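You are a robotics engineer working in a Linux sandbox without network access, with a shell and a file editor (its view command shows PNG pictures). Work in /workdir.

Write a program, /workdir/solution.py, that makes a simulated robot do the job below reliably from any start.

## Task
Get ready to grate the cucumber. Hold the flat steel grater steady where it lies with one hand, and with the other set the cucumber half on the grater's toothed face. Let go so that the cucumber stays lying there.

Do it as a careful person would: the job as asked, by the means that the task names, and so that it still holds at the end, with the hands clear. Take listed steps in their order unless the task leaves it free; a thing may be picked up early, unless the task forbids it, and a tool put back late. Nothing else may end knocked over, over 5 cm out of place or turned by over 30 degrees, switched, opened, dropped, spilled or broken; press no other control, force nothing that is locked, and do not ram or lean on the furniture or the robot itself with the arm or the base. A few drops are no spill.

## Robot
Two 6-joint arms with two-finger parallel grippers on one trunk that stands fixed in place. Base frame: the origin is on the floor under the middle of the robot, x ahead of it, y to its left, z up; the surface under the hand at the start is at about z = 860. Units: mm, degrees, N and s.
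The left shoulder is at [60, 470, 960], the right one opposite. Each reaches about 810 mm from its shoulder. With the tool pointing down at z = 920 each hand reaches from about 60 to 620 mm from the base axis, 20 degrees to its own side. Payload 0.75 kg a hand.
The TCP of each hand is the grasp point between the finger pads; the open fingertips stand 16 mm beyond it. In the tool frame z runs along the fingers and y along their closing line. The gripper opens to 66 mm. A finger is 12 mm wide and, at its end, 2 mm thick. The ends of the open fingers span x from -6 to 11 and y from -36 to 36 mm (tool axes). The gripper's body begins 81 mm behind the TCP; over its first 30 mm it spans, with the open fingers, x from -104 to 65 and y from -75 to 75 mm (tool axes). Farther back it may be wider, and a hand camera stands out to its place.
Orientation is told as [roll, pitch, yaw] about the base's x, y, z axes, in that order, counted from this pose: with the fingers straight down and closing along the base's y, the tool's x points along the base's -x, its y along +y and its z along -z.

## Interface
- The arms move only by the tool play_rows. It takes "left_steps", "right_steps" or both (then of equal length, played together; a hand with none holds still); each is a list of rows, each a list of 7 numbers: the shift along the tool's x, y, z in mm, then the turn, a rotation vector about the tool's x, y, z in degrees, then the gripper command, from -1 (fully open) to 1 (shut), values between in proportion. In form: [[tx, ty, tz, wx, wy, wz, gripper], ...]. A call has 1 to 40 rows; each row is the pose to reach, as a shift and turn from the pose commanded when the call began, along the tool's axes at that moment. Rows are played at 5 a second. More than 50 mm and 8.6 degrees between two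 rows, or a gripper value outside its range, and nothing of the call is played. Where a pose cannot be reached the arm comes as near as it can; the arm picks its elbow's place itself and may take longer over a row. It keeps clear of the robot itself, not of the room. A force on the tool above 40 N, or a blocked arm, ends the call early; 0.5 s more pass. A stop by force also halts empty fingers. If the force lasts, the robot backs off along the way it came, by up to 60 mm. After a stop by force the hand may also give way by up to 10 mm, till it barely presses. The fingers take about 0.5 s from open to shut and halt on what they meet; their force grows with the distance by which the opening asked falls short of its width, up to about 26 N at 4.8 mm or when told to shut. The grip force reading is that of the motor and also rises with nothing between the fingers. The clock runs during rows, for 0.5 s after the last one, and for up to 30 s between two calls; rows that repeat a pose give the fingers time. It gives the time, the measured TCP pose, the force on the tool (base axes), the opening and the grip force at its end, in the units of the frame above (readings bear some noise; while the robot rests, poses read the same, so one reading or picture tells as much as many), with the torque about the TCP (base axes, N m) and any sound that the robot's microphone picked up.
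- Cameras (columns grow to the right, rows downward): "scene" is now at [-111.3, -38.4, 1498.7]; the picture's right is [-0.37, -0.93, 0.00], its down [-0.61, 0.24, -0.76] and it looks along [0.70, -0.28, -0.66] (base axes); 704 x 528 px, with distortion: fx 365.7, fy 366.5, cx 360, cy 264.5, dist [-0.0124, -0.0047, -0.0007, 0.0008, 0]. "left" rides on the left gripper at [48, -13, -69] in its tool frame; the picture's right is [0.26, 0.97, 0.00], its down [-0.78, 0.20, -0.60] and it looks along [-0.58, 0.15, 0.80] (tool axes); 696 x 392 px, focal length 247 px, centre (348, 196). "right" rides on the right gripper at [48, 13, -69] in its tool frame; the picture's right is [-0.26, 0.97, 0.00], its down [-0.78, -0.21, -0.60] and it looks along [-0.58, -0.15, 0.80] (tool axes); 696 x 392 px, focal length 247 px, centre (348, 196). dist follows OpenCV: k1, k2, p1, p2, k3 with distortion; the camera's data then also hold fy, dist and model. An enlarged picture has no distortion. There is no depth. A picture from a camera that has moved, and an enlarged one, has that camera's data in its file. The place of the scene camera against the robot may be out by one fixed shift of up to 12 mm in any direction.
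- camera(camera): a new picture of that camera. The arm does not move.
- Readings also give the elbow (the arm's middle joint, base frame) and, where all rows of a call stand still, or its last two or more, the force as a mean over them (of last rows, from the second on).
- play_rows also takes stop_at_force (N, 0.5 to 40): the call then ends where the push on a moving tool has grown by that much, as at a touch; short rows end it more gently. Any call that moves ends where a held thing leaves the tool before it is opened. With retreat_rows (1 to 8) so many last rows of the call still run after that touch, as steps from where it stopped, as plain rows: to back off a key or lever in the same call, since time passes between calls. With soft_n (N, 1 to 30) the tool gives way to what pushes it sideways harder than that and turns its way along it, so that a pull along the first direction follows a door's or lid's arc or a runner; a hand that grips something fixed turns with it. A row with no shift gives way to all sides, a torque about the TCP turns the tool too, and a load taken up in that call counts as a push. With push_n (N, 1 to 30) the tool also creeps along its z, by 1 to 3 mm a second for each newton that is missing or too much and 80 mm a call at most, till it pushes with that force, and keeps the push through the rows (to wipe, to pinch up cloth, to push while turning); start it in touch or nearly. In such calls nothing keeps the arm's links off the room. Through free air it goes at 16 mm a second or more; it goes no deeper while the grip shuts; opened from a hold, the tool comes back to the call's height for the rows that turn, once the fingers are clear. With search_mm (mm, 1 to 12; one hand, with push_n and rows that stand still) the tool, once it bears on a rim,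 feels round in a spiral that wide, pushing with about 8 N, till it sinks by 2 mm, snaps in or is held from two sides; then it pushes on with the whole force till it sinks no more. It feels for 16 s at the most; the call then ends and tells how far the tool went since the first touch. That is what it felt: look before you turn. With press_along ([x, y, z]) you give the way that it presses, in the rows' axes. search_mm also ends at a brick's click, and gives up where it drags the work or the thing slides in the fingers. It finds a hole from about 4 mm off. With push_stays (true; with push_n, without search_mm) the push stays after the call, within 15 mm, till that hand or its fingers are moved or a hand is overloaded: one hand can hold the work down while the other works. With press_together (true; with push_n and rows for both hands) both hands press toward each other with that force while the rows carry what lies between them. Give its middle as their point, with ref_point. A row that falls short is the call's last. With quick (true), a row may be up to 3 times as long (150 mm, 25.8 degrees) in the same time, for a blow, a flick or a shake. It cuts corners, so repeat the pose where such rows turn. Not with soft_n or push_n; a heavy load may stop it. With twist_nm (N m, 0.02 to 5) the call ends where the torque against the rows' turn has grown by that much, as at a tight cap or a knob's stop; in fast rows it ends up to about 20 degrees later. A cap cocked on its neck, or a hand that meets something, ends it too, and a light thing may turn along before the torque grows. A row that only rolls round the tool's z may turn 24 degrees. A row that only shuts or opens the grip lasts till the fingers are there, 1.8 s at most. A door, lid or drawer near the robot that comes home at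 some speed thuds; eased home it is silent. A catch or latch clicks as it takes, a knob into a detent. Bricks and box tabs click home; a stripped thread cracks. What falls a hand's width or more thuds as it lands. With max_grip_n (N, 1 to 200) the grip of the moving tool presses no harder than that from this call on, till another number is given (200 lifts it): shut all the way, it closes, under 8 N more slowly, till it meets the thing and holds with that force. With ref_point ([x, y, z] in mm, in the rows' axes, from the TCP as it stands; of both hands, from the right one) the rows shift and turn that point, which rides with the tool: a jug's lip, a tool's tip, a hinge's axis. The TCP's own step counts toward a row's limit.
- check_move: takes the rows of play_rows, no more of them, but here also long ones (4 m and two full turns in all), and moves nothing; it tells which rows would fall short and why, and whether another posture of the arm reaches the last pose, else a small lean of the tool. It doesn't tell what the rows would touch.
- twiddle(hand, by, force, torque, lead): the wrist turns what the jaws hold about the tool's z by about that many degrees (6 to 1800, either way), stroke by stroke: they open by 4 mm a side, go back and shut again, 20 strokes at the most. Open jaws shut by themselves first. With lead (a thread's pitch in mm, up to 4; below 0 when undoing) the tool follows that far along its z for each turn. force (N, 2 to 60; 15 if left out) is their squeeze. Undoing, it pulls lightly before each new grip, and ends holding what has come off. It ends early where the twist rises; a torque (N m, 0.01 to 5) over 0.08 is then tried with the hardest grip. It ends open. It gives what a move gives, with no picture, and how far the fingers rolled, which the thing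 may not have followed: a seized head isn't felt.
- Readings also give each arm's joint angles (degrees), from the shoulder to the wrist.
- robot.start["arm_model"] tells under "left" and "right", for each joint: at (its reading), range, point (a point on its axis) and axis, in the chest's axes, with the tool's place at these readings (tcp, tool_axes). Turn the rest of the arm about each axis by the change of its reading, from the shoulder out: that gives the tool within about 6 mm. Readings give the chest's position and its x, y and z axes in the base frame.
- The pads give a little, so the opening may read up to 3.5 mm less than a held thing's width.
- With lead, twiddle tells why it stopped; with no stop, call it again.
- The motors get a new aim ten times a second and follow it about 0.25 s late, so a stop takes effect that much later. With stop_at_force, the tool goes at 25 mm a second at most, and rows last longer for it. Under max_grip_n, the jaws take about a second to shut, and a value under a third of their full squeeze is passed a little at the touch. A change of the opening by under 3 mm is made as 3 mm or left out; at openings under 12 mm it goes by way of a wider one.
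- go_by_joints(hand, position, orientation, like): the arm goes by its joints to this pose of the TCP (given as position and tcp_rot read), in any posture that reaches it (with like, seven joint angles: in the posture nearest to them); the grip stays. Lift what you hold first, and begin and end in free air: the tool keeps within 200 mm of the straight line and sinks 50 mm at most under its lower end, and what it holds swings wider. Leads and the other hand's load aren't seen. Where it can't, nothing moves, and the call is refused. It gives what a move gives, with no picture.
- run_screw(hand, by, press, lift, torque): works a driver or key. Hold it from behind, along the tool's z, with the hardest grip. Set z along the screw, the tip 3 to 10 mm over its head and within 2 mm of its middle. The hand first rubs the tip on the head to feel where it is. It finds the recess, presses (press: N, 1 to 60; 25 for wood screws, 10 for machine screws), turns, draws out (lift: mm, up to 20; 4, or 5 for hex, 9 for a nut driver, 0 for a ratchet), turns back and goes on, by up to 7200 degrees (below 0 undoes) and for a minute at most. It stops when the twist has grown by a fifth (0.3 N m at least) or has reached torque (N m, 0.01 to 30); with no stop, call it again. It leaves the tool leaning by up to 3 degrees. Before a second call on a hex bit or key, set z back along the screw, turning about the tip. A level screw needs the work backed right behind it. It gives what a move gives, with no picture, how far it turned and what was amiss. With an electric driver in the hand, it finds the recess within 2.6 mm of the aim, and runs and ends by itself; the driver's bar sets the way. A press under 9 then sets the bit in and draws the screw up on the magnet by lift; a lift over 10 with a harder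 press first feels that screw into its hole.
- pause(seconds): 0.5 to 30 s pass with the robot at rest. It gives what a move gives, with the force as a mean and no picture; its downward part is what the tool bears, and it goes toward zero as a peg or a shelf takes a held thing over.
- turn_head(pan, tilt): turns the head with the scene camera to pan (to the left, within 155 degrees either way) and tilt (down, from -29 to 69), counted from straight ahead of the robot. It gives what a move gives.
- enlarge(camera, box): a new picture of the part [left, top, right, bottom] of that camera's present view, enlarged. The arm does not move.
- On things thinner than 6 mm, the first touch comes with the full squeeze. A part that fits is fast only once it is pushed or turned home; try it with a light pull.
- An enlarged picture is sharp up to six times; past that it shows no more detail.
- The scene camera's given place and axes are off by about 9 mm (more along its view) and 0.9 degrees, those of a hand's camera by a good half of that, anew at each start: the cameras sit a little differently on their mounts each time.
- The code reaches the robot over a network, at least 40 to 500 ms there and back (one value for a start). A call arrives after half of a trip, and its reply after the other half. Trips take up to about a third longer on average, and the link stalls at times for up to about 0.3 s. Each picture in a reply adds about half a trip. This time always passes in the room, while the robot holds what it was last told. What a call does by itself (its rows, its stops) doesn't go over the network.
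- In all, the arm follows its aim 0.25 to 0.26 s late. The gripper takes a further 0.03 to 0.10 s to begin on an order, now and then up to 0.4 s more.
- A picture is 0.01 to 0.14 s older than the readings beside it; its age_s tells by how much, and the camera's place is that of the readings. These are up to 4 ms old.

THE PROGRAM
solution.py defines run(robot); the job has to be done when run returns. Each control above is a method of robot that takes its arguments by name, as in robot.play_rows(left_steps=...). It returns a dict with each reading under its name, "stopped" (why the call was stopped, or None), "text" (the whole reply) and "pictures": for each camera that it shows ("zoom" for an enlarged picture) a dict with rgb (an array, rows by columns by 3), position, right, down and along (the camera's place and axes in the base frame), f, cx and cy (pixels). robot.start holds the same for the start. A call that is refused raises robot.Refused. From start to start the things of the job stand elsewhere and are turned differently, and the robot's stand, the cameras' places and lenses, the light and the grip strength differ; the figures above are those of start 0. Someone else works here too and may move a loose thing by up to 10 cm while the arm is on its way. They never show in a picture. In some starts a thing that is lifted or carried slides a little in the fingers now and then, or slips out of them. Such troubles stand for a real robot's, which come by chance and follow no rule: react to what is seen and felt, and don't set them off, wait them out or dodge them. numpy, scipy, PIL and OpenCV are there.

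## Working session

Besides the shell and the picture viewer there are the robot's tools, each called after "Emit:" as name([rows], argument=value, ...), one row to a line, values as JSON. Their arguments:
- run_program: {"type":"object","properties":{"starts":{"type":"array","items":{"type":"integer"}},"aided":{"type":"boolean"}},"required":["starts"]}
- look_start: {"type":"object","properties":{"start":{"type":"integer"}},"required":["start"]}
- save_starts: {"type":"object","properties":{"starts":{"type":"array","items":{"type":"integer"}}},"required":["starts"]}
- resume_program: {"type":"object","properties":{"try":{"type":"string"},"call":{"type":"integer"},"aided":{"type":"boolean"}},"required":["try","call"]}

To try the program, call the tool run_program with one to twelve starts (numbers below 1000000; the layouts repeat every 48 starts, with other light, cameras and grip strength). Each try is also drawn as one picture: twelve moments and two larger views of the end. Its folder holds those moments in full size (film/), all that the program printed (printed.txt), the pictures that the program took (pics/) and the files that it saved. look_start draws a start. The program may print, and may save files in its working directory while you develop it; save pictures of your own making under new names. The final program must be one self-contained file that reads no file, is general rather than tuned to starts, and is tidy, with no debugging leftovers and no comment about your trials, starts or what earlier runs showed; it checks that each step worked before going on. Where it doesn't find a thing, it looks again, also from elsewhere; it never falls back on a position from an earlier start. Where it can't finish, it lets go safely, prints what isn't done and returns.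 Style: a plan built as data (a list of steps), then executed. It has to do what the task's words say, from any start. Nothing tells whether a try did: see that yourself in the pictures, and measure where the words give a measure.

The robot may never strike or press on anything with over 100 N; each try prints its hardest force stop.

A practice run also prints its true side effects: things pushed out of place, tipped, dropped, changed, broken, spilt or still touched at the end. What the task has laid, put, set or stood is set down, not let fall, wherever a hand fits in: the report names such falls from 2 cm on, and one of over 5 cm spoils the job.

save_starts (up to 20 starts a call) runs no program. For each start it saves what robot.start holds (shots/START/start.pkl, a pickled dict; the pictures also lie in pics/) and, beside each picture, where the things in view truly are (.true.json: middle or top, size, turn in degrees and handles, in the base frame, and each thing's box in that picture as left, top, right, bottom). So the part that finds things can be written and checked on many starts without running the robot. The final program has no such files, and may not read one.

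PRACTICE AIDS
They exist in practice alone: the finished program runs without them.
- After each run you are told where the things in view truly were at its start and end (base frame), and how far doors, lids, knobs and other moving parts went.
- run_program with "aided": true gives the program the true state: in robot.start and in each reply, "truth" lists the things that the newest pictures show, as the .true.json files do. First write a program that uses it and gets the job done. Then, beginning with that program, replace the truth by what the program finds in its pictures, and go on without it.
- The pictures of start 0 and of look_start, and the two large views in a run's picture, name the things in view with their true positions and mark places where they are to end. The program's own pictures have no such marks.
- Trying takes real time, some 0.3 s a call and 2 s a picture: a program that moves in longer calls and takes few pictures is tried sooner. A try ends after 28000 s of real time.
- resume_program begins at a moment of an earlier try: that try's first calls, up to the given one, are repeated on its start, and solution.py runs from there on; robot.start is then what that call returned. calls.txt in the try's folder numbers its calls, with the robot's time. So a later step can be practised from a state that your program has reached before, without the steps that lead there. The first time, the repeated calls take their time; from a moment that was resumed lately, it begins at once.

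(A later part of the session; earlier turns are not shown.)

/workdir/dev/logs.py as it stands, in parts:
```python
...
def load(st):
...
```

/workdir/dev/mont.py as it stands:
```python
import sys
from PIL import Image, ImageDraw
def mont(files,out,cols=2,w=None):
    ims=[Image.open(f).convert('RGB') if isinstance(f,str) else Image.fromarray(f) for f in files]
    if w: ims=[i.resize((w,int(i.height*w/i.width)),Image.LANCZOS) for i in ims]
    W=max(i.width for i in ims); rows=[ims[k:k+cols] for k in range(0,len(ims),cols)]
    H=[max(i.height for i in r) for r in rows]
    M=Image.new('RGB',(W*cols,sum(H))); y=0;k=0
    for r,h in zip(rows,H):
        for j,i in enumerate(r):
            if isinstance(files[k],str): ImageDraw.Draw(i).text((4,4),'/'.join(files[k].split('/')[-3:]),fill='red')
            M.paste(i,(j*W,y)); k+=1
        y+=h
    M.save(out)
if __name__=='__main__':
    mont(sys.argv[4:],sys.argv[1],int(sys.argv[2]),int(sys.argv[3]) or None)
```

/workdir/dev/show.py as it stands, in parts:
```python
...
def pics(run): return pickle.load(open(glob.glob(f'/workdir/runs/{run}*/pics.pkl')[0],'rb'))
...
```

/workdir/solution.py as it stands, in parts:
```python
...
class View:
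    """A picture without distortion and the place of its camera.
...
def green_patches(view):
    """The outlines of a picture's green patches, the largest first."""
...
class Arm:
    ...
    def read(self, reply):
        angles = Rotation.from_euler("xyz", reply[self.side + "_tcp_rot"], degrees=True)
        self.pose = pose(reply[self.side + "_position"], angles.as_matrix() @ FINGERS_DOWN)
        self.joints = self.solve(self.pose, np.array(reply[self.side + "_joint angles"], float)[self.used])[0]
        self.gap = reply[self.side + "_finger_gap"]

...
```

```bash
cd /workdir/dev; cat parts/e_job.py debug.py build.sh ed.py show.py; ls /workdir/runs
```

```text
# ---------------------------------------------------------------- the steps of the job

HEAD_POSES = [(-5, 47), (-25, 52), (12, 42)]
LOOKOUTS = {"left": [(380, 200, -20), (330, 60, -30)], "right": [(370, -130, 50), (330, -280, 20), (400, -380, 0)]}
BARE_SPOTS = [(390, 330), (290, 400), (420, 260), (350, 480), (440, 400)]
HANDLE_GRIP = pose([-98, 0, 4], tool_axes(0, 35 + GRATER_DIP))


class Job:
    def __init__(self, robot):
        self.robot = robot
        self.left, self.right = Arm(robot, "left"), Arm(robot, "right")
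        self.scene_shift = np.zeros(3)
        self.grater = self.plate = self.cucumber = self.scene = self.transfer = None
        self.sighted = self.taken_from = self.measured_for = None

    # Looking and getting about

    def views(self, arm):
        """Pictures of the table: from the head, from the head turned, and then from this arm's camera."""
        for pan, tilt in HEAD_POSES:
            self.robot.turn_head(pan=pan, tilt=tilt)
            self.scene = View(self.robot.camera(camera="scene")["pictures"]["scene"])
            self.scene.frame = shifted(self.scene.frame, self.scene_shift)
            yield self.scene
        for x, y, heading in LOOKOUTS[arm.side]:
            arm.move(pose([x, y, 1040], tool_axes(heading)))
            yield arm.look()

    def closer(self, view, spot, radius):
        """An enlarged picture around a spot if the view is the head's, else the view itself."""
        if view is not self.scene:
            return view
        half = np.array([1.0, 0.75]) * radius / view.pixel_size(spot)
        middle = np.clip(view.project(spot), half + 1, view.size - half - 1)
        box = [int(edge) for edge in (*(middle - half), *(middle + half))]
        close = View(self.robot.enlarge(camera="scene", box=box)["pictures"]["zoom"])
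        close.frame = shifted(close.frame, self.scene_shift)
        return close

    def park(self, arm):
        if arm.pose[2, 3] < TABLE + 90:
            arm.move(drawn_back(arm.pose, 30, 25), 8)
            arm.move(drawn_back(arm.pose, 30, 35))
        if apart(arm.pose, PARKED[arm.side])[0] > 30:
            arm.move(PARKED[arm.side], 35)

    def approach(self, arm, grasp, stages, sight, leeway):
        """Come down to a grasp by stages, aiming anew at each with what sight makes of a picture."""
        for k, stage in enumerate(stages):
            arm.move(drawn_back(grasp, *stage), 8 if k else 30)
            seen = sight(grasp)
            distance, angle = apart(seen, grasp)
            need(distance < (15 if k else leeway) and angle < 16, "the thing to take has been moved")
            grasp = seen
        for _ in range(4):
            arm.move(grasp, 6)
            seen = sight(grasp)
            need(apart(seen, grasp)[0] < 12, "the thing to take has been moved")
            grasp = seen
            if np.all(np.abs(within(arm.pose, grasp[:3, 3])) < [4, 3, 4]):
                break
        need(apart(arm.pose, grasp)[0] < 8, "the fingers don't get to their place")
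        return grasp

    def planner(self):
        return Planner(self.right, self.left, self.plate, self.grater)

    def move_all_by(self, shift):
        """Bring what the head has seen into line with what a hand has seen."""
        self.scene_shift = self.scene_shift + shift
        self.plate, self.grater = self.plate + shift, shifted(self.grater, shift)
        if self.cucumber is not None:
            self.cucumber = shifted(self.cucumber, shift)

    # The grater

    def calibrate_cameras(self):
        for arm, side in ((self.left, 1), (self.right, -1)):
            arm.open_to(FULL_OPENING, 1)
            for k, (x, y) in enumerate(BARE_SPOTS):
                if arm.camera_shift is None:
                    arm.move(pose([x, side * y, 1080], tool_axes()), 35)
                    arm.add_backdrop()
                    arm.camera_shift = mount_shift(arm.backdrop) if k else None
            need(arm.camera_shift is not None, f"the {arm.side} camera doesn't make out its fingertips")

    def find_grater(self):
        self.clear_hands()
        for view in self.views(self.left):
            for spot in dark_patches(view):
                along, across, yaw = grid(np.arange(35, 96, 10), [-10, 0, 10], np.arange(-180, 180, 6)).T
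                middles = spot[:2] - along[:, None] * directions(yaw) - across[:, None] * directions(yaw + 90)
                close = self.closer(view, spot, 220)
                state = locate_grater(close, np.c_[middles, np.full(len(yaw), GRATER_HEIGHT), yaw])
                if state is not None:
                    self.grater = lying(state[:3], state[5], GRATER_DIP)
                    self.plate = locate_plate(close, state[:3])
                    self.measured_for = None
                    return
        raise Failed("the grater isn't in sight")

    def hold_grater(self):
        arm = self.left

        def sight(grasp):
            view, expected = arm.look(), grasp @ np.linalg.inv(HANDLE_GRIP)
            state = locate_grater(view, scattered(shifted(expected, UP * (GRATER_HEIGHT - expected[2, 3])), 20))
            need(state is not None, "the grater isn't where it was")
            seen = seen_as(state, GRATER_DIP) @ HANDLE_GRIP
            return pose(view.levelled(seen[:3, 3], [*state[3:5], 0]), seen[:3, :3])

        first_aim = self.grater @ HANDLE_GRIP
        grasp = self.approach(arm, first_aim, [(85, 0, 45), (45, 0, 15), (20, 0, 3)], sight, 70)
        self.move_all_by((grasp - first_aim)[:3, 3] * [1, 1, 0])
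        arm.relax()
        arm.open_to(HANDLE_WIDTH + 10, 2)
        arm.open_to(0)
        self.check_grater_held()

    def check_grater_held(self):
        need(abs(self.left.gap - HANDLE_WIDTH + 1.5) < 4.5, "the left hand doesn't hold the grater's handle")

    def measure_face(self):
        """See the face from where the right hand will come, as that arm reads its own place."""
        if self.measured_for is not None and apart(self.measured_for, self.transfer.place)[1] < 15:
            return
        self.right.open_to(FULL_OPENING, 1)
        for rise, back in ((0, 0), (25, 15), (10, 45)):
            self.right.move(drawn_back(survey_pose(self.transfer.place), rise, 0, back), 30)
            view = self.right.look()
            state = locate_grater(view, scattered(self.grater, 14))
            if state is not None:
                lean = [*state[3:5], state[5] - yaw_of(self.grater)]
                middle = view.levelled(apply(seen_as(state, GRATER_DIP), FACE_MIDDLE), lean)
                shift = middle - apply(self.grater, FACE_MIDDLE)
                if np.linalg.norm(shift) < 35 and np.abs(lean).max() < 12:
                    self.move_all_by(shift * [1, 1, 0])
                    self.grater = shifted(self.grater, shift * UP)
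                    self.choose_transfer()
                    self.measured_for = self.transfer.place
                    return
        raise Failed("the right hand doesn't make out the grater's face")

    def release_grater(self):
        if self.left.grip > -1:
            self.left.open_to(HANDLE_WIDTH + 6)
            self.left.open_to(FULL_OPENING)
        self.park(self.left)

    # The cucumber

    def find_cucumber(self):
        self.clear_right_hand()
        for view in self.views(self.right):
            found = locate_cucumber(view, TABLE + CUCUMBER_RADIUS, 4.5)
            if found is not None:
                height = self.planner().ground(found[None, :3, 3])[0] + CUCUMBER_RADIUS
                found = locate_cucumber(self.closer(view, found[:3, 3], 110), height, 2.0)
            if found is not None:
                unmoved = self.sighted is not None and apart(found, self.cucumber)[0] < 8
                self.cucumber = found
                if unmoved:
                    self.cucumber = shifted(found, (self.sighted - found)[:3, 3] * [1, 1, 0])
                self.sighted = None
                return
        raise Failed("the cucumber isn't in sight")

    def choose_transfer(self):
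        """Plan the way to the face. If there is none, first lay the cucumber on the table along the arm."""
        planner = self.planner()
        self.transfer = planner.transfer(self.cucumber, planner.on_face())
        if self.transfer is None:
            self.transfer = planner.transfer(self.cucumber, planner.on_table(bare_spots(self.scene, self.plate)))
            need(self.transfer is not None, "the right hand can't get at the cucumber")
            self.pick_up_cucumber()
            self.set_down_cucumber()
            self.release_cucumber()
            self.find_cucumber()
            self.transfer = planner.transfer(self.cucumber, planner.on_face())
            need(self.transfer is not None, "the right hand can't bring the cucumber to the face")

    def pick_up_cucumber(self):
        arm, grasp = self.right, self.transfer.grasp
        relative = np.linalg.inv(self.cucumber) @ grasp.tool

        def sight(aim):
            self.sighted = follow_cucumber(arm.look(), aim @ np.linalg.inv(relative))
            need(self.sighted is not None, "the cucumber isn't where it was")
            return self.sighted @ relative

        arm.open_to(grasp.opening, 1)
        self.approach(arm, grasp.tool, [FIRST_LOOK, (22, 18, 6)], sight, 30)
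        self.sighted, self.taken_from = None, arm.pose
        arm.open_to(44, 2)
        arm.open_to(0)
        self.check_cucumber_held()
        arm.move(lifted(arm.pose), 10)
        self.check_cucumber_held()

    def holds_cucumber(self):
        return self.right.grip == 1 and 28 < self.right.gap < 46

    def check_cucumber_held(self):
        need(self.holds_cucumber(), "the cucumber isn't in the right hand")

    def slide(self):
        """How far the cucumber sits off its planned place between the fingers, in its own axes."""
        view = self.right.look()
        view.frame = self.transfer.hold @ np.linalg.inv(self.right.pose) @ view.frame
        found = follow_cucumber(view, pose([0, 0, 0]))
        need(found is not None, "the cucumber isn't seen between the fingers")
        return found[:3, 3] * [1, 0, 1]

    def set_down_cucumber(self):
        arm, hold = self.right, self.transfer.hold
        seat = self.transfer.place @ np.linalg.inv(hold)
        arm.move(over(self.transfer.place), 20)
        self.check_cucumber_held()
        place = seat @ pose(-self.slide()) @ hold
        arm.settle(over(place), tolerance=4)
        self.touch_down(place)

    def touch_down(self, place):
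        """Sink by small steps till the hand no longer follows them, then take the push away."""
        arm, stalls = self.right, 0
        arm.move(shifted(place, 12 * UP), 8)
        while stalls < 2:
            self.check_cucumber_held()
            need(arm.pose[2, 3] > place[2, 3] - 15, "the cucumber finds nothing to rest on")
            stalls = stalls + 1 if arm.sink(4) < 1.3 else 0
        self.check_cucumber_held()
        need(arm.pose[2, 3] < place[2, 3] + 15, "the cucumber rests too high")
        arm.sink(-8)

    def release_cucumber(self):
        """Open little by little, so that the cucumber settles instead of rolling off."""
        arm, width = self.right, self.right.gap
        for more in (5, 9, 14, 20):
            arm.open_to(width + more, 6)
        arm.move(drawn_back(arm.pose, 26, 14), 3)

    def check_cucumber_stays(self):
        self.right.move(survey_pose(self.transfer.place), 15)
        self.robot.pause(seconds=1.5)
        found = follow_cucumber(self.right.look(), self.transfer.place @ np.linalg.inv(self.transfer.hold))
        need(found is not None and on_face(self.grater, found, 6), "the cucumber hasn't stayed on the face")

    # The end

    def clear_right_hand(self):
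        """Put back what the right hand holds, and take it out of the way."""
        if self.holds_cucumber():
            self.right.move(lifted(self.right.pose), 10)
            self.right.move(lifted(self.taken_from), 20)
            self.touch_down(self.taken_from)
            self.release_cucumber()
        elif self.right.grip == 1:
            self.right.move(drawn_back(self.right.pose, 20, 15), 8)
            self.right.open_to(FULL_OPENING)
        self.park(self.right)

    def clear_hands(self):
        self.clear_right_hand()
        self.release_grater()

    def check_result(self):
        self.robot.pause(seconds=2)
        self.find_grater()
        close = self.closer(self.scene, apply(self.grater, FACE_MIDDLE), 110)
        found = locate_cucumber(close, apply(self.grater, FACE_MIDDLE)[2] + CUCUMBER_RADIUS, 2.0)
        need(found is not None and on_face(self.grater, found), "the cucumber doesn't lie on the face")


# ---------------------------------------------------------------- the plan

Step = namedtuple("Step", "name action again_from")

PLAN = [
    Step("calibrate the hand cameras", Job.calibrate_cameras, "calibrate the hand cameras"),
    Step("find the grater", Job.find_grater, "find the grater"),
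    Step("hold the grater", Job.hold_grater, "find the grater"),
    Step("find the cucumber", Job.find_cucumber, "find the cucumber"),
    Step("choose how to take the cucumber", Job.choose_transfer, "find the cucumber"),
    Step("measure the face", Job.measure_face, "find the grater"),
    Step("check the hold on the grater", Job.check_grater_held, "find the grater"),
    Step("pick up the cucumber", Job.pick_up_cucumber, "find the cucumber"),
    Step("set the cucumber on the face", Job.set_down_cucumber, "find the cucumber"),
    Step("let go of the cucumber", Job.release_cucumber, "find the cucumber"),
    Step("see that the cucumber stays", Job.check_cucumber_stays, "find the cucumber"),
    Step("let go of the grater and clear the hands", Job.clear_hands, "let go of the grater and clear the hands"),
    Step("check the result", Job.check_result, "find the grater"),
]
MOST_SETBACKS = 8


def run(robot):
    job, names = Job(robot), [step.name for step in PLAN]
    at, setbacks = 0, 0
    while at < len(PLAN) and setbacks <= MOST_SETBACKS:
        step = PLAN[at]
        try:
            step.action(job)
            at += 1
        except (Failed, robot.Refused) as trouble:
            print(f"Could not {step.name}: {trouble}.")
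            at, setbacks = names.index(step.again_from), setbacks + 1
    if at == len(PLAN):
        print("The cucumber half lies on the grater's face and the hands are clear.")
        return
    for let_go in (job.clear_right_hand, job.release_grater):
        try:
            let_go()
        except (Failed, robot.Refused) as trouble:
            print(f"Could not clear a hand: {trouble}.")
    print("Not done: " + "; ".join(names[at:]) + ".")


# ==== development wrapper
import pickle, traceback, time
np.set_printoptions(precision=1, suppress=True, linewidth=220)
LOG, PICS, EXTRA = [], [], True
def note(*a):
    LOG.append(' '.join(f'{x:.2f}' if isinstance(x, float) else str(x) for x in a))
def describe(T):
    return f'{T[:3,3]} h{np.degrees(np.arctan2(-T[0,1],T[1,1])):.0f} p{np.degrees(np.arccos(-T[2,2])):.0f} r{np.degrees(np.arcsin(T[2,1])):.0f}'
class Spy:
    def __init__(s, robot): s.r = robot; s.n = 0; s.truth = {}; s.clock = 0
    def __getattr__(s, k):
        a = getattr(s.r, k)
        if k in ('start', 'Refused'): return a
        def call(**kw):
            s.n += 1
            try: rep = a(**kw)
            except s.r.Refused as e: note('  REFUSED', k, e); raise
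            s.clock = rep.get('clock', s.clock)
            if k == 'play_rows':
                side = 'left' if 'left_steps' in kw else 'right'
                if rep['stopped'] or 'out of reach' in rep['text'] or 'short' in rep['text'] or 'sound' in rep['text']:
                    note('  !!', s.n, side, rep['stopped'], [l for l in rep['text'].split('\n') if not l.startswith(('left_', 'right_', 'chest', 'clock', 'head'))])
                note(f'    .{s.n} t{s.clock:.1f} {side[0]} rows {len(kw[side+"_steps"])}', np.array(rep[side + '_position']), 'F', np.array(rep[side + '_force']), 'gap', rep[side + '_finger_gap'], 'Lz', rep['left_position'][2], rep['left_force'][2])
            for cam, p in rep.get('pictures', {}).items():
                PICS.append((s.n, cam, p, rep.get('truth')))
            for x in rep.get('truth') or []:
                if x['name'] in ('grater', 'cucumber half', 'plate'):
                    v = (tuple(x['centre']), x['yaw'], x['tilt'])
                    if s.truth.get(x['name']) != v: note('  truth', s.n, x['name'], *v)
                    s.truth[x['name']] = v
            return rep
        return call
def wrap(owner, name, after):
    f = owner[name] if isinstance(owner, dict) else getattr(owner, name)
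    def g(*a, **k):
        r = f(*a, **k); after(r, *a, **k); return r
    if isinstance(owner, dict): owner[name] = g
    else: setattr(owner, name, g)
wrap(globals(), 'fit_grater', lambda r, *a: note('  grater fit', len(PICS) - 1, r[0], int(r[1]), float(r[2])))
wrap(globals(), 'mount_shift', lambda r, *a: note('  mount', r))
wrap(globals(), 'locate_plate', lambda r, *a: note('  plate', r))
wrap(globals(), 'locate_cucumber', lambda r, *a: note('  cucumber', len(PICS) - 1, None if r is None else (r[:3, 3], round(yaw_of(r)))))
wrap(globals(), 'follow_cucumber', lambda r, v, e: note('  follow', len(PICS) - 1, None if r is None else (r[:3, 3], round(yaw_of(r)), 'vs expected', within(e, r[:3, 3]))))
wrap(Arm, 'move', lambda r, arm, t, *a: note('   move', arm.side[0], describe(t), 'err', arm.pose[:3, 3] - t[:3, 3], 'q', arm.joints))
wrap(Planner, 'transfer', lambda r, *a: note('  transfer', None if r is None else f'{r.cost:.1f} x{r.hold[0,3]:.0f} {describe(r.grasp.tool)} {r.grasp.opening} -> {describe(r.place)}'))
def extra_look(r, job):
    if getattr(job, 'dbg_for', None) is not job.measured_for:
        job.dbg_for = job.measured_for; note('  extra look')
        job.right.move(drawn_back(job.transfer.place, 18, 20, 10), 12); job.right.look()
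        job.right.move(survey_pose(job.transfer.place), 15)
wrap(Arm, 'look', lambda v, arm: VIEWS.__setitem__(len(PICS) - 1, (v.frame.copy(), arm.pose.copy(), arm.gap)))
VIEWS = {}
def logged(step):
    def action(job):
        note(f'== {step.name} call {job.robot.n} t{job.robot.clock:.0f}')
        try:
            step.action(job)
            if step.name == 'measure the face' and EXTRA: extra_look(None, job)
        except Failed as e: note('FAILED', e); raise
    return step._replace(action=action)
PLAN[:] = map(logged, PLAN)
_run = run
def run(robot):
    try: _run(Spy(robot))
    except Exception: note(traceback.format_exc()); print(LOG[-1][-600:])
    finally:
        open('log.txt', 'w').write('\n'.join(LOG) + '\n'); pickle.dump(PICS, open('pics.pkl', 'wb')); pickle.dump(VIEWS, open('views.pkl', 'wb'))
#!/bin/bash
cd /workdir/dev; cat parts/[a-e]_*.py > ../solution.py
if [ "$1" != final ]; then cat debug.py >> ../solution.py; fi
python -m pyflakes ../solution.py 2>/dev/null; python -c "exec(open('/workdir/solution.py').read())"
import glob
def sub(f,a,b):
    f=glob.glob(f'/workdir/dev/parts/{f}_*.py')[0] if len(f)==1 else f
    s=open(f).read(); assert s.count(a)==1,(f,a,s.count(a)); open(f,'w').write(s.replace(a,b))
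def span(f,a,z,b):
    f=glob.glob(f'/workdir/dev/parts/{f}_*.py')[0] if len(f)==1 else f
    s=open(f).read(); assert s.count(a)==1,(f,a,s.count(a)); i=s.index(a); j=s.index(z,i+1) if z else len(s); open(f,'w').write(s[:i]+b+s[j:])
import pickle,sys,glob
from mont import mont
def pics(run): return pickle.load(open(glob.glob(f'/workdir/runs/{run}*/pics.pkl')[0],'rb'))
if __name__=='__main__':
    ims=[]
    for a in sys.argv[3:]:
        run,idx=a.split(':'); P=pickle.load(open(f'/workdir/runs/{run}/pics.pkl','rb'))
        ims+=[P[int(i)][2]['rgb'] for i in idx.split(',')]
    mont(ims,'v.png',int(sys.argv[1]),int(sys.argv[2]))
003_start0
004_start0
004_start1
005_start35
006_start20
007_start4
008_start0
008_start13
008_start14
008_start23
008_start28
008_start29
008_start3
008_start31
008_start6
008_start9
009_start0
010_start0
011_start1
011_start13
011_start14
011_start21
011_start26
011_start28
011_start3
011_start32
011_start4
011_start6
```

```bash
cd /workdir/runs; grep -v '^    \.' 011_start32/log.txt | cut -c1-200 | head -80; cat 011_start32/printed.txt | head -30
```

```text
== calibrate the hand cameras call 0 t0
  truth 1 grater (416.0, -37.0, 878.0) -90.00 5
  truth 1 cucumber half (362.0, -306.0, 879.0) -86.00 3
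  truth 1 plate (450.0, -50.0, 871.0) -90.00 0
   move l [ 390.  330. 1080.] h-0 p0 r0 err [-2.3  3.8  4.1] q [22.3 -1.  86.6  0.5 93.9 22.3]
   move l [ 290.  400. 1080.] h-0 p0 r0 err [-2.2  2.4  3.1] q [ 16.  -23.4 108.8   0.7  93.7  15.8]
  mount [ 1.9  2.5 -0. ]
   move r [ 390. -330. 1080.] h-0 p0 r0 err [0.8 0.  0.6] q [22.8  0.1 86.   0.2 93.9 22.7]
   move r [ 290. -400. 1080.] h-0 p0 r0 err [-3.2 -0.8  3.6] q [ 16.7 -23.6 108.9   0.3  93.6  16.4]
  mount [ 6.   3.1 -9.1]
== find the grater call 10 t11
   move r [ 290. -480. 1080.] h-0 p0 r0 err [-1.1 -0.7 -0.8] q [ -3.  -24.4 110.4   0.4  94.1  -2.7]
  grater fit 5 [421.8 -30.4 878.    0.   -0.4  -0. ] 172 0.87
  plate [455.8 -44.4 880. ]
== hold the grater call 14 t14
   move l [279.4 -30.4 974.9] h-0 p35 r0 err [-0.1  1.3  2.7] q [ 78.3  32.9  64.5 -35.5  77.3  85.1]
  grater fit 6 [403.8 -40.3 871.1  -0.3   2.5  -0.2] 169 0.85
   move l [295.9 -39.3 933.4] h-0 p33 r-0 err [-9.2 -4.7 -0.1] q [ 76.7  37.6  63.7 -32.7  72.3  85.1]
  grater fit 7 [406.3 -39.8 871.1  -1.4   2.3  -0.2] 185 0.93
   move l [308.4 -37.9 908. ] h-0 p33 r-1 err [-3.  -3.6  2.6] q [ 74.8  38.6  66.7 -34.1  67.1  86.1]
  grater fit 8 [407.7 -38.8 871.3  -1.3   2.3  -0. ] 185 0.97
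   move l [311.8 -37.9 887.3] h-0 p33 r-1 err [-1.  -1.4  1.5] q [ 74.1  40.3  67.7 -34.3  65.   87.3]
  grater fit 9 [409.  -38.3 871.1  -0.4   2.1  -0.1] 166 0.84
  truth 25 grater (416.0, -38.0, 878.0) -90.00 5
== find the cucumber call 25 t34
  cucumber 10 (array([ 777.4, -912.5,  879. ]), -31)
  cucumber 11 (array([ 769.6, -911.4,  879.2]), -24)
== choose how to take the cucumber call 28 t35
  transfer None
  transfer None
FAILED the right hand can't get at the cucumber
== find the cucumber call 28 t35
  cucumber 12 (array([ 777.3, -912. ,  879. ]), -29)
  cucumber 13 (array([ 769.3, -911. ,  879.2]), -24)
== choose how to take the cucumber call 31 t38
  transfer None
  transfer None
FAILED the right hand can't get at the cucumber
== find the cucumber call 31 t38
  cucumber 14 (array([ 777.3, -912.3,  879. ]), -31)
  cucumber 15 (array([ 769.4, -911.1,  879.2]), -24)
== choose how to take the cucumber call 34 t40
  transfer None
  transfer None
FAILED the right hand can't get at the cucumber
== find the cucumber call 34 t40
  truth 35 grater (415.0, -38.0, 878.0) -90.00 5
  cucumber 16 (array([ 777.3, -912.3,  879. ]), -30)
  cucumber 17 (array([ 769.1, -910.6,  879.2]), -24)
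== choose how to take the cucumber call 37 t42
  transfer None
  transfer None
FAILED the right hand can't get at the cucumber
== find the cucumber call 37 t42
  cucumber 18 (array([ 777.4, -912.9,  879. ]), -30)
  cucumber 19 (array([ 769.5, -911. ,  879.2]), -24)
== choose how to take the cucumber call 40 t45
  transfer None
  transfer None
FAILED the right hand can't get at the cucumber
== find the cucumber call 40 t45
  cucumber 20 (array([ 776.4, -911.8,  879. ]), -31)
  cucumber 21 (array([ 769. , -910.3,  879.2]), -24)
== choose how to take the cucumber call 43 t48
  transfer None
  transfer None
FAILED the right hand can't get at the cucumber
== find the cucumber call 43 t48
  cucumber 22 (array([ 799.1, -925.5,  879. ]), 151)
  cucumber 23 (array([ 769.3, -910.6,  879.1]), -24)
== choose how to take the cucumber call 46 t50
  transfer None
  transfer None
FAILED the right hand can't get at the cucumber
== find the cucumber call 46 t50
  cucumber 24 (array([ 777.6, -913. ,  879. ]), -30)
  cucumber 25 (array([ 769.4, -910.6,  879.1]), -24)
== choose how to take the cucumber call 49 t52
  transfer None
  transfer None
Could not choose how to take the cucumber: the right hand can't get at the cucumber.
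Could not choose how to take the cucumber: the right hand can't get at the cucumber.
Could not choose how to take the cucumber: the right hand can't get at the cucumber.
Could not choose how to take the cucumber: the right hand can't get at the cucumber.
Could not choose how to take the cucumber: the right hand can't get at the cucumber.
Could not choose how to take the cucumber: the right hand can't get at the cucumber.
Could not choose how to take the cucumber: the right hand can't get at the cucumber.
Could not choose how to take the cucumber: the right hand can't get at the cucumber.
Could not choose how to take the cucumber: the right hand can't get at the cucumber.
Not done: find the cucumber; choose how to take the cucumber; measure the face; check the hold on the grater; pick up the cucumber; set the cucumber on the face; let go of the cucumber; see that the cucumber stays; let go of the grater and clear the hands; check the result.
```

```bash
cd /workdir/runs; grep -v '^    \.' 011_start6/log.txt | grep -n -A200 'let go of the cuc' | cut -c1-190 | head -150
```

```text
59:== let go of the cucumber call 53 t83
60-  truth 55 cucumber half (582.0, 59.0, 893.0) -133.00 8
61-  truth 56 grater (517.0, 63.0, 878.0) -91.00 5
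62-  truth 56 cucumber half (582.0, 59.0, 893.0) -134.00 8
63-  truth 57 grater (517.0, 63.0, 878.0) -92.00 5
64-  truth 57 cucumber half (582.0, 58.0, 893.0) -134.00 8
65-  truth 58 grater (516.0, 63.0, 878.0) -92.00 5
66-  truth 58 cucumber half (582.0, 57.0, 893.0) -134.00 8
67-   move r [557.7  44.1 931.3] h45 p48 r3 err [ 1.9 -2.  -8.5] q [45.1 51.5 46.5  3.9 34.9 -0.6]
68-== see that the cucumber stays call 58 t94
69-   move r [505.  -18.  967.5] h45 p49 r3 err [0.8 3.1 2.5] q [44.7 29.5 78.3  7.2 22.8 -4.5]
70-  truth 60 cucumber half (582.0, 58.0, 893.0) -134.00 8
71-  follow 18 (array([581.2,  56. , 893.2]), -138, 'vs expected', array([-1.2,  4.4,  1.7]))
72-== let go of the grater and clear the hands call 61 t99
73-   move r [ 290. -480. 1080.] h-0 p0 r0 err [-5.4  0.4  1.6] q [ -3.2 -26.  111.1   0.8  93.8  -2.5]
74-   move l [396.9  54.9 938.1] h-3 p35 r-0 err [  2.9   0.2 -10.5] q [ 61.6  27.3  83.9 -37.7  56.1  76.3]
75-   move l [379.5  55.3 986.1] h-3 p36 r2 err [ 0.8 -0.  -6.4] q [ 63.7  22.7  81.  -35.3  63.7  72.4]
76-   move l [ 300.  380. 1080.] h-0 p0 r0 err [-7.9 -3.   9.1] q [ 22.  -21.7 106.3  -0.2  93.4  21.4]
77-== check the result call 67 t114
78-  grater fit 20 [513.6  54.6 878.2   0.1  -0.9  -1.1] 128 0.85
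79-  plate [551.6  42.6 880. ]
80-  cucumber 21 None
81-FAILED the cucumber doesn't lie on the face
82-== find the grater call 72 t118
83-  grater fit 23 [513.6  54.6 878.2   0.   -0.9  -1.1] 128 0.85
84-  plate [549.6  42.6 880. ]
85-== hold the grater call 75 t122
86-   move l [371.2  57.3 975. ] h-1 p35 r0 err [-3.4 -0.9 -1.8] q [ 64.8  21.6  83.8 -35.3  62.6  77.4]
87-  grater fit 24 [510.   42.6 882.5  -2.1  -0.9  -4.3] 132 0.84
88-   move l [396.5  54.4 936.6] h-4 p36 r-2 err [4.5 3.4 1. ] q [ 60.7  24.5  86.9 -37.5  52.1  76.6]
89-  grater fit 25 [507.9  44.6 882.1  -1.2  -0.7  -4.5] 142 0.88
90-   move l [407.2  53.6 912.5] h-5 p36 r-1 err [5.2 0.8 3.5] q [ 59.7  27.5  86.2 -38.3  49.5  76.8]
91-  grater fit 26 [505.3  49.3 876.1   1.7   2.8  -2.3] 108 0.67
92-   move l [409.9  52.1 892.8] h-2 p32 r2 err [ 0.2  1.8 -0.6] q [ 59.6  31.8  82.3 -34.6  53.9  74.4]
93-  grater fit 27 [513.5  47.5 874.9  12.1   1.4  -3.7] 117 0.61
94-   move l [416.7  50.5 890.9] h-4 p35 r12 err [ 3.   2.2 -0.4] q [ 60.7  37.8  72.8 -37.3  65.1  68.5]
95-  grater fit 28 [510.2  47.4 876.2   7.    0.3  -4.4] 106 0.60
96-   move l [413.2  53.3 889.2] h-4 p35 r7 err [ 3.6  0.8 -3.1] q [ 60.4  34.5  79.9 -39.   56.9  73. ]
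97-  grater fit 29 [508.7  48.  876.3   7.4   1.   -3.4] 103 0.56
98-   move l [411.7  52.7 890.7] h-3 p34 r7 err [-2.4 -1.4 -2.2] q [ 61.1  34.4  79.1 -37.4  58.6  72.7]
99-  grater fit 30 [510.4  47.4 875.9   8.7   0.6  -4.2] 118 0.64
100-  truth 92 grater (517.0, 61.0, 878.0) -91.00 5
101-  truth 92 cucumber half (582.0, 57.0, 893.0) -133.00 8
102-== find the cucumber call 92 t149
103-  cucumber 31 None
104-  truth 95 grater (516.0, 61.0, 878.0) -91.00 5
105-  cucumber 32 None
106-  cucumber 33 None
107-   move r [ 370. -130. 1040.] h50 p0 r0 err [-1.7 -5.8  4.6] q [47.7 19.2 66.8 -0.9 93.8 -1.5]
108-  cucumber 34 (array([576.3,  71.9, 886. ]), -133)
109-  cucumber 34 (array([572.2,  67.5, 890.2]), -134)
110-== choose how to take the cucumber call 100 t159
111-  transfer None
112-  transfer None
113-FAILED the right hand can't get at the cucumber
114-== find the cucumber call 100 t159
115-  truth 101 grater (517.0, 61.0, 878.0) -91.00 5
116-   move r [ 290. -480. 1080.] h-0 p0 r0 err [-1.7 -2.2 -1.3] q [ -3.2 -24.6 110.6   0.2  94.   -3.4]
117-  cucumber 35 None
118-  truth 104 grater (517.0, 61.0, 878.0) -91.00 4
119-  cucumber 36 None
120-  cucumber 37 (array([ 910.8, -851.6,  879. ]), 154)
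121-  cucumber 38 None
122-   move r [ 370. -130. 1040.] h50 p0 r0 err [ 1.8 -1.5  0.5] q [47.5 20.4 65.8 -0.3 93.7 -1. ]
123-  cucumber 39 (array([576.4,  70.6, 887.4]), -134)
124-  cucumber 39 (array([572.8,  66.7, 891. ]), -135)
125-== choose how to take the cucumber call 110 t174
126-  transfer None
127-  transfer None
128-FAILED the right hand can't get at the cucumber
129-== find the cucumber call 110 t174
130-   move r [ 290. -480. 1080.] h-0 p0 r0 err [-4.3 -3.5 -0.8] q [ -3.2 -25.1 110.9  -0.2  94.2  -2.9]
131-  cucumber 40 None
132-  cucumber 41 None
133-  cucumber 42 None
134-   move r [ 370. -130. 1040.] h50 p0 r0 err [ 2.9 -0.5  0.1] q [47.6 20.8 65.2 -0.7 93.9 -0.7]
135-  cucumber 43 (array([576.9,  71.2, 886.8]), -134)
136-  cucumber 43 (array([573. ,  67.1, 890.7]), -134)
137-== choose how to take the cucumber call 119 t189
138-  transfer None
139-  transfer None
140-FAILED the right hand can't get at the cucumber
141-== find the cucumber call 119 t189
142-   move r [ 290. -480. 1080.] h-0 p0 r0 err [-1.4  3.4  0.3] q [ -1.8 -24.5 110.2   0.2  94.4  -2. ]
143-  cucumber 44 None
144-  cucumber 45 None
145-  cucumber 46 None
146-   move r [ 370. -130. 1040.] h50 p0 r0 err [-0.6 -2.2  0.7] q [47.6 19.9 66.5 -0.2 93.4 -1.4]
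147-  cucumber 47 (array([577.8,  72.2, 886.3]), -133)
148-  cucumber 47 (array([573.8,  68.1, 890.2]), -133)
149-== choose how to take the cucumber call 128 t204
150-  transfer None
151-  transfer None
152-FAILED the right hand can't get at the cucumber
153-== find the cucumber call 128 t204
154-  truth 129 cucumber half (582.0, 57.0, 893.0) -133.00 9
155-   move r [ 290. -480. 1080.] h-0 p0 r0 err [ 0.3  2.8 -0.8] q [ -2.5 -24.2 110.2   0.8  94.1  -2.5]
156-  cucumber 48 None
157-  cucumber 49 (array([578.9,  28.4, 878.9]), 179)
158-  cucumber 50 (array([557.3,  26.6, 891.4]), 177)
159-== choose how to take the cucumber call 134 t212
160-  transfer None
161-  transfer None
162-FAILED the right hand can't get at the cucumber
163-== find the cucumber call 134 t212
164-  cucumber 51 None
165-  cucumber 52 None
166-  cucumber 53 None
167-  truth 141 grater (517.0, 59.0, 881.0) -91.00 8
168-  truth 141 cucumber half (582.0, 57.0, 896.0) -134.00 13
169-   move r [ 370. -130. 1040.] h50 p0 r0 err [-0.5  1.9  2.6] q [47.9 20.7 65.  -0.1 94.2 -1.1]
170-  cucumber 54 (array([592.1,  83.4, 876.9]), -135)
171-  cucumber 54 (array([589.8,  81.2, 879.1]), -136)
172-== choose how to take the cucumber call 142 t223
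173-  transfer None
174-  transfer None
175-FAILED the right hand can't get at the cucumber
176-== find the cucumber call 142 t223
177-  truth 143 grater (517.0, 59.0, 881.0) -91.00 9
178-   move r [ 290. -480. 1080.] h-0 p0 r0 err [2.3 2.  0. ] q [ -2.7 -23.8 109.7   0.8  94.2  -2.8]
179-  cucumber 55 None
180-  cucumber 56 None
181-  cucumber 57 None
182-   move r [ 370. -130. 1040.] h50 p0 r0 err [-0.3 -1.8 -0.2] q [47.6 20.3 66.  -0.1 93.9 -1.2]
183-  cucumber 58 (array([591.6,  84. , 877.9]), -136)
184-  cucumber 58 (array([589.2,  81.6, 880.3]), -136)
185-== choose how to take the cucumber call 151 t237
186-  transfer None
187-  transfer None
188-FAILED the right hand can't get at the cucumber
189-== find the cucumber call 151 t237
190-   move r [ 290. -480. 1080.] h-0 p0 r0 err [0.2 5.  1.5] q [ -1.9 -24.3 109.8   0.8  94.4  -1.8]
191-  cucumber 59 None
192-  cucumber 60 None
193-  truth 158 cucumber half (582.0, 57.0, 896.0) -134.00 14
194-  cucumber 61 None
195-  truth 159 cucumber half (582.0, 57.0, 897.0) -134.00 14
196-   move r [ 370. -130. 1040.] h50 p0 r0 err [-1.2  0.2  1. ] q [47.8 20.4 65.7 -0.1 94.  -1.3]
197-  cucumber 62 (array([593.5,  85.1, 876.1]), -135)
198-  cucumber 62 (array([591. ,  81.7, 879.2]), -139)
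199-== choose how to take the cucumber call 160 t251
200-  transfer None
201-  transfer None
202-FAILED the right hand can't get at the cucumber
203-  truth 161 cucumber half (582.0, 57.0, 897.0) -135.00 14
204-   move r [ 290. -480. 1080.] h-0 p0 r0 err [-0.5 -0.1 -1. ] q [ -3.3 -24.4 110.4   0.9  94.   -3.3]
205-  truth 162 grater (516.0, 59.0, 878.0) -92.00 5
206-  truth 162 cucumber half (627.0, 11.0, 887.0) -129.00 178
207-   move l [395.2  49.9 938.1] h-4 p34 r8 err [ -0.6   0.5 -10.1] q [ 62.6  31.4  76.1 -34.9  65.8  69. ]
208-   move l [375.7  47.2 987.3] h-4 p33 r9 err [-1.8 -0.8 -4.4] q [ 64.9  27.7  71.3 -33.   74.3  65.6]
```

```bash
cd /workdir/runs; grep '^    \.' 011_start6/log.txt | awk '{print $1,$2,$3,$(NF-1),$NF}' | sed -n 50,110p | tr '\n' ';' ; echo; grep -v '^    \.' 011_start26/log.txt | grep -A75 'find the cucumber call' | cut -c1-190 | head -100
```

```text
.84 t138.8 l 890.50 1.10;.86 t141.7 l 886.10 2.20;.88 t144.1 l 888.50 -6.20;.90 t146.2 l 888.50 2.00;.91 t147.5 l 888.80 0.40;.92 t149.2 l 888.60 3.20;.99 t159.0 r 888.00 -0.80;.101 t163.6 r 888.00 -0.30;.109 t174.3 r 887.70 1.20;.111 t178.9 r 887.70 0.90;.118 t189.2 r 887.60 1.60;.120 t193.9 r 887.60 1.20;.127 t204.0 r 887.60 1.20;.129 t208.8 r 887.50 1.20;.141 t223.2 r 887.50 0.70;.143 t227.3 r 887.50 1.30;.150 t237.3 r 887.50 1.00;.152 t241.3 r 887.50 1.80;.159 t251.3 r 887.60 1.20;.161 t255.3 r 887.60 0.70;.162 t257.0 l 887.40 1.60;.163 t258.7 l 887.30 0.30;.164 t261.2 l 928.00 -9.60;.165 t262.9 l 982.90 -9.60;.166 t266.2 l 1089.70 -6.50;
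== find the cucumber call 25 t34
  cucumber 10 (array([ 551.5, -222. ,  879. ]), 115)
  cucumber 11 (array([ 545.4, -220.9,  879.3]), 110)
== choose how to take the cucumber call 28 t35
  transfer 8.9 x4 [ 544.1 -217.1  887.8] h110 p46 r0 58 -> [569.5  53.5 900.6] h43 p49 r3
== measure the face call 28 t35
   move r [503.1 -12.8 968.4] h43 p49 r3 err [ 0.9 -0.1  1.7] q [45.7 29.7 77.6  1.1 23.8  3.6]
  grater fit 12 [513.   62.6 876.8  -0.9  -2.1   4.5] 74 0.90
  transfer 11.4 x-4 [ 556.1 -217.4  887.8] h110 p46 r0 58 -> [573.   55.2 899.7] h43 p49 r3
  extra look
   move r [555.4  37.5 930.9] h43 p49 r3 err [-5.   2.6 -3.4] q [46.1 48.3 52.   0.6 31.6  3.8]
   move r [506.7 -11.1 967.5] h43 p49 r3 err [-4.8  6.8 -8. ] q [46.3 31.5 76.3  1.7 24.1  2.8]
== check the hold on the grater call 34 t50
== pick up the cucumber call 34 t50
   move r [ 578.2 -278.1  956. ] h110 p46 r0 err [-1.3  8.3 -0.4] q [   6.4   51.2   40.6   45.7   98.9 -100.6]
  follow 14 (array([ 558.1, -206.4,  869.4]), 112, 'vs expected', array([ 5.7, -5.6, -9.9]))
   move r [ 566.7 -227.7  912.4] h112 p46 r0 err [ 1.   1.3 -1.8] q [  11.    52.7   46.2   45.6   91.4 -103.7]
  follow 15 (array([ 556.3, -206.4,  870.6]), 113, 'vs expected', array([0.7, 1.6, 1.3]))
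   move r [ 557.9 -210.1  879.1] h113 p46 r0 err [1.  2.8 3.2] q [  13.1   53.5   50.2   45.8   87.1 -106.4]
  follow 16 (array([ 554.8, -199.8,  867.7]), 110, 'vs expected', array([ 6.7, -1.1, -2.9]))
   move r [ 556.2 -203.5  876.2] h110 p46 r0 err [-0.3 -2.3 -3.1] q [  13.4   52.    54.7   45.8   83.3 -107.1]
  follow 17 (array([ 556.3, -203.5,  871.4]), 107, 'vs expected', array([-4. , -0.1,  3.7]))
   move r [ 557.4 -207.3  879.9] h107 p46 r0 err [-1.8  2.4 -5.8] q [  13.4   50.5   57.3   46.5   81.  -104.9]
  follow 18 (array([ 555. , -204.8,  872.2]), 114, 'vs expected', array([-0.9,  1.6,  0.7]))
   move r [ 556.6 -208.4  880.7] h114 p46 r0 err [-0.6  2.2  3.6] q [  13.4   53.8   49.1   45.2   88.5 -107.2]
  follow 19 (array([ 555.5, -200.4,  867.6]), 109, 'vs expected', array([ 3.7, -2.3, -4.6]))
FAILED the fingers don't get to their place
== find the cucumber call 47 t67
   move r [ 563.9 -222.1  931.5] h114 p46 r-0 err [-1.4  2.7 -2.1] q [  12.    53.1   41.8   45.2   95.6 -102.8]
   move r [ 573.  -242.5  983.5] h115 p46 r-0 err [ 0.3  0.9 -0.9] q [  9.6  57.8  22.5  47.  107.5 -93.8]
   move r [ 290. -480. 1080.] h-0 p0 r0 err [-4.5  0.3  2.2] q [ -3.3 -25.9 111.    1.   93.8  -3.6]
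  cucumber 20 (array([ 560.8, -214.7,  879. ]), 115)
  cucumber 21 (array([ 554.8, -213.7,  879.3]), 110)
== choose how to take the cucumber call 53 t79
  transfer 11.4 x-4 [ 556.9 -204.2  887.8] h110 p46 r0 58 -> [573.   55.2 899.7] h43 p49 r3
== measure the face call 53 t79
== check the hold on the grater call 53 t79
== pick up the cucumber call 53 t79
   move r [ 579.  -264.9  956. ] h110 p46 r0 err [-0.9 -0.8  1.2] q [  7.   51.4  39.4  44.9  98.8 -99.9]
  follow 22 (array([ 558.3, -206.7,  869.6]), 112, 'vs expected', array([-6.8, -0.4, -9.8]))
   move r [ 566.8 -228.   912.6] h112 p46 r0 err [ 1.6 -0.7  0.7] q [  11.    52.1   46.3   44.6   91.3 -103.6]
  follow 23 (array([ 556.4, -206.5,  870.7]), 113, 'vs expected', array([0.8, 1.7, 1.1]))
   move r [ 557.9 -210.2  879.2] h113 p46 r0 err [-0.   0.4  1. ] q [  13.    53.3   50.6   45.1   87.1 -106.8]
  follow 24 (array([ 555.2, -198.6,  867.6]), 110, 'vs expected', array([ 7.8, -2. , -3. ]))
   move r [ 556.5 -202.4  876.1] h110 p46 r0 err [ 1.3 -2.4 -2.6] q [  13.3   52.1   54.5   46.5   82.9 -105.4]
  follow 25 (array([ 555.6, -204.2,  871.6]), 110, 'vs expected', array([-5.4,  1.5,  4. ]))
   move r [ 557.  -208.   880.1] h110 p46 r0 err [-3.7  2.8 -5.9] q [  13.5   52.1   54.3   45.9   84.2 -106.1]
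  follow 26 (array([ 557.2, -203.3,  871.4]), 105, 'vs expected', array([ 0.3, -1.8, -0.2]))
   move r [ 558.3 -207.1  879.9] h105 p46 r0 err [-3.1  4.4 -5.9] q [  13.6   49.7   58.9   47.    79.4 -104.5]
  follow 27 (array([ 556.9, -204.7,  871.6]), 108, 'vs expected', array([-1.3,  0.7,  0.2]))
FAILED the fingers don't get to their place
== find the cucumber call 66 t99
  truth 67 grater (516.0, 62.0, 878.0) -90.00 5
   move r [ 560.9 -219.7  921. ] h106 p46 r1 err [-1.8  5.2 -4.3] q [  12.3   47.8   54.2   46.1   85.7 -100.4]
   move r [ 566.8 -238.6  970.9] h106 p46 r2 err [-1.3  1.1 -2.3] q [  9.8  46.3  47.   45.7  93.5 -95.9]
   move r [ 290. -480. 1080.] h-0 p0 r0 err [-3.1 -2.2  3.4] q [ -3.5 -25.8 110.6   0.5  93.7  -3.5]
  cucumber 28 (array([ 560.6, -214.5,  879. ]), 115)
  cucumber 29 (array([ 554.8, -213.8,  879.3]), 110)
== choose how to take the cucumber call 72 t111
  transfer 11.4 x-4 [ 556.2 -217.5  887.8] h110 p46 r0 58 -> [573.   55.2 899.7] h43 p49 r3
== measure the face call 72 t111
== check the hold on the grater call 72 t111
== pick up the cucumber call 72 t111
   move r [ 578.1 -278.3  956. ] h110 p46 r0 err [ 1.1 -1.7  0.3] q [   5.5   50.5   41.3   44.8   98.6 -101.3]
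  follow 30 (array([ 557.5, -205.5,  869.1]), 112, 'vs expected', array([  6.9,  -5.4, -10.3]))
   move r [ 566.2 -226.7  912.1] h112 p46 r0 err [ 0.5 -0.5 -1.7] q [  11.2   52.4   46.2   44.4   91.5 -104.2]
  follow 31 (array([ 556.2, -206.2,  870.7]), 113, 'vs expected', array([-0.2,  1.5,  1.6]))
   move r [ 557.8 -209.8  879.2] h113 p46 r0 err [0.9 0.6 0.8] q [  13.1   53.8   49.8   45.1   87.5 -106.6]
  follow 32 (array([ 554.9, -199.7,  868. ]), 109, 'vs expected', array([ 6.4, -1.3, -2.7]))
   move r [ 556.2 -203.5  876.5] h109 p46 r0 err [ 1.  -2.  -2.6] q [  13.3   52.    54.6   46.3   83.1 -105.4]
  follow 33 (array([ 556.4, -203.3,  871.3]), 107, 'vs expected', array([-3.9, -0.2,  3.3]))
   move r [ 557.5 -207.2  879.8] h107 p46 r0 err [-3.2  2.1 -5.9] q [  13.4   49.8   58.7   46.7   80.1 -105.1]
  follow 34 (array([ 555.3, -205.7,  872.6]), 114, 'vs expected', array([-1.9,  1.7,  1.2]))
   move r [ 556.9 -209.3  881.1] h114 p46 r0 err [-2.7  6.1  0.7] q [  13.8   54.    49.    45.    88.5 -107. ]
  follow 35 (array([ 556.5, -201.6,  868.6]), 108, 'vs expected', array([ 3.2, -2.7, -3.9]))
  truth 87 cucumber half (558.0, -210.0, 879.0) 112.00 3
  truth 88 cucumber half (557.0, -210.0, 918.0) 113.00 3
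   move r [ 556.9 -208.9  925.7] h115 p46 r-0 err [-2.8  6.  -4.7] q [  13.9   52.4   44.3   44.7   93.4 -102.4]
== set the cucumber on the face call 88 t136
  truth 89 cucumber half (570.0, 44.0, 921.0) 40.00 5
   move r [568.7  51.1 929.7] h43 p49 r3 err [ 1.9 -0.4 -0. ] q [45.4 55.  39.3  0.9 37.   2.9]
  follow 36 (array([-1.3, -3.6, -7.6]), -5, 'vs expected', array([-1.3, -3.6, -7.6]))
  truth 91 cucumber half (568.0, 43.0, 924.0) 40.00 5
   move r [569.6  51.4 937.3] h43 p49 r3 err [-0.6 -1.  -5.2] q [45.6 55.  38.3  0.5 38.8  3.4]
  truth 92 cucumber half (569.0, 45.0, 928.0) 40.00 5
   move r [569.6  51.4 937.3] h43 p49 r3 err [-0.5 -0.2 -1.2] q [45.5 54.6 38.7  0.9 38.1  2.7]
  truth 93 cucumber half (573.0, 50.0, 912.0) 40.00 5
   move r [574.   55.5 919.3] h43 p49 r3 err [-0.7  1.   0.5] q [45.5 57.9 35.5  1.3 38.   2.7]
  truth 94 cucumber half (573.0, 50.0, 908.0) 40.00 5
  truth 95 cucumber half (573.0, 50.0, 906.0) 40.00 5
  truth 96 cucumber half (573.0, 50.0, 902.0) 40.00 5
  truth 97 cucumber half (572.0, 50.0, 899.0) 40.00 5
  truth 98 cucumber half (572.0, 49.0, 895.0) 40.00 5
  truth 99 cucumber half (572.0, 49.0, 893.0) 40.00 5
  truth 100 cucumber half (572.0, 50.0, 893.0) 40.00 4
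  truth 101 cucumber half (573.0, 50.0, 893.0) 40.00 4
== let go of the cucumber call 102 t157
  truth 103 cucumber half (573.0, 51.0, 893.0) 40.00 4
   move r [565.6  48.5 932.6] h43 p47 r3 err [0.1 0.8 1. ] q [45.6 54.4 38.8  0.9 39.7  3.3]
== see that the cucumber stays call 107 t169
```

```bash
cd /workdir/dev; cat mont.py; for r in 011_start6 011_start13 011_start28 011_start14 011_start1 011_start3 011_start4 011_start21 011_start26; do echo $r; grep -v '^    \.' ../runs/$r/log.txt | grep -A8 -E 'stays call|check the result' | grep -E 'follow|cucumber [0-9]|grater fit' | head -4 | cut -c1-150; done
```

```text
import sys
from PIL import Image, ImageDraw
def mont(files,out,cols=2,w=None):
    ims=[Image.open(f).convert('RGB') if isinstance(f,str) else Image.fromarray(f) for f in files]
    if w: ims=[i.resize((w,int(i.height*w/i.width)),Image.LANCZOS) for i in ims]
    W=max(i.width for i in ims); rows=[ims[k:k+cols] for k in range(0,len(ims),cols)]
    H=[max(i.height for i in r) for r in rows]
    M=Image.new('RGB',(W*cols,sum(H))); y=0;k=0
    for r,h in zip(rows,H):
        for j,i in enumerate(r):
            if isinstance(files[k],str): ImageDraw.Draw(i).text((4,4),'/'.join(files[k].split('/')[-3:]),fill='red')
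            M.paste(i,(j*W,y)); k+=1
        y+=h
    M.save(out)
if __name__=='__main__':
    mont(sys.argv[4:],sys.argv[1],int(sys.argv[2]),int(sys.argv[3]) or None)
011_start6
  follow 18 (array([581.2,  56. , 893.2]), -138, 'vs expected', array([-1.2,  4.4,  1.7]))
  grater fit 20 [513.6  54.6 878.2   0.1  -0.9  -1.1] 128 0.85
  cucumber 21 None
  grater fit 23 [513.6  54.6 878.2   0.   -0.9  -1.1] 128 0.85
011_start13
  follow 20 (array([560.6,  55.1, 886.7]), -127, 'vs expected', array([3.5, 1.4, 1.5]))
  grater fit 22 [492.8  62.9 878.   -0.   -0.    5.5] 51 0.34
  grater fit 23 [ 690.5 -312.3  878.     0.     0.    17.4] 37 0.19
  grater fit 24 [ 522.    69.   878.    -0.    -0.  -183.5] 22 0.17
011_start28
  follow 19 (array([484.4, 154.8, 884.1]), -129, 'vs expected', array([-1.6,  4.8, -6.2]))
  grater fit 21 [416.2 151.6 878.2   0.1  -0.8  -0.1] 132 0.82
  cucumber 22 None
  grater fit 24 [416.1 151.6 878.2   0.1  -0.7  -0.1] 131 0.81
011_start14
  follow 21 None
  cucumber 22 None
  cucumber 23 None
  follow 40 (array([460. ,  34.3, 904.8]), -140, 'vs expected', array([34.5, -6. ,  9.5]))
011_start1
  follow 18 (array([528.5,  10.6, 878.9]), 47, 'vs expected', array([-0.1, -6.6, -4.5]))
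  grater fit 20 [465.7  18.  878.    0.   -0.2  -0.2] 137 0.93
  cucumber 21 (array([529.4,  11.2, 892.2]), 45)
011_start3
  follow 20 (array([577.9, -47.8, 891.6]), 48, 'vs expected', array([ 0.5,  1.3, -4.2]))
  grater fit 22 [518.9 -46.4 878.2   0.   -1.1  -0.5] 133 0.83
  cucumber 23 (array([583.7, -51.3, 892.9]), 52)
011_start4
  follow 18 (array([476.9,   6.7, 886.6]), 44, 'vs expected', array([ 0.9, -0.5, -3.8]))
  grater fit 20 [417.3   8.4 878.    0.   -0.1  -0.2] 156 0.93
  cucumber 21 (array([479. ,   4.4, 892.2]), 46)
011_start21
  follow 19 (array([537.6,  48.1, 869.5]), 50, 'vs expected', array([  0.7,  -5.6, -16.2]))
  grater fit 21 [475.4  54.3 878.3   0.1  -2.1  -0.3] 135 0.82
  cucumber 22 (array([540.8,  51.6, 892.9]), 55)
011_start26
  follow 37 (array([574.6,  57. , 891.5]), 42, 'vs expected', array([-2.1, -0.3,  0.1]))
  grater fit 39 [517.8  61.5 878.    0.   -0.1  -1.3] 137 0.94
  cucumber 40 (array([578.1,  49. , 892.2]), 41)
```

```bash
cd /workdir/dev; ./build.sh final; cat > g1.py <<'E'
import pickle,sys,numpy as np,cv2
exec(open('/workdir/solution.py').read())
from mont import mont
from PIL import Image
ims=[]
def greenness(v):
    image = cv2.GaussianBlur(v.rgb.astype(np.float32), (0, 0), 0.8)
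    grey = image.mean(2)
    pale = (image.max(2) < 250) & (grey > 0.45 * np.percentile(grey, 90))
    white = np.median(image[pale] / grey[pale, None], 0) if pale.sum() > 500 else np.ones(3)
    r, g, b = np.moveaxis(image / white, 2, 0)
    return np.where(g>r+1,(g - b) / (g + 20),0)
for a in sys.argv[1:]:
    run,idx=a.split(':'); P=pickle.load(open(f'/workdir/runs/{run}/pics.pkl','rb'))
    for i in idx.split(','):
        v=View(P[int(i)][2]); g=greenness(v); o=green_patches(v)[0]
        c=((o.min(0)+o.max(0))/2).astype(int); h=int(np.ptp(o,axis=0).max()*0.8)
        x0,y0=max(c[0]-h,0),max(c[1]-h,0)
        im=v.rgb[y0:c[1]+h,x0:c[0]+h]; gg=g[y0:c[1]+h,x0:c[0]+h]
        lev=np.digitize(gg,[0.13,0.2,0.28,0.36]); pal=np.array([(0,0,0),(255,0,0),(255,255,0),(0,255,0),(255,255,255)],np.uint8)
        ims+=[cv2.resize(im,(240,240)),cv2.resize(pal[lev],(240,240),interpolation=cv2.INTER_NEAREST)]
mont(ims,'v.png',4,240)
E
python g1.py 011_start6:21,18 011_start28:22,19 011_start14:21 011_start21:19,22 011_start1:21
```

```text
(no output)
```

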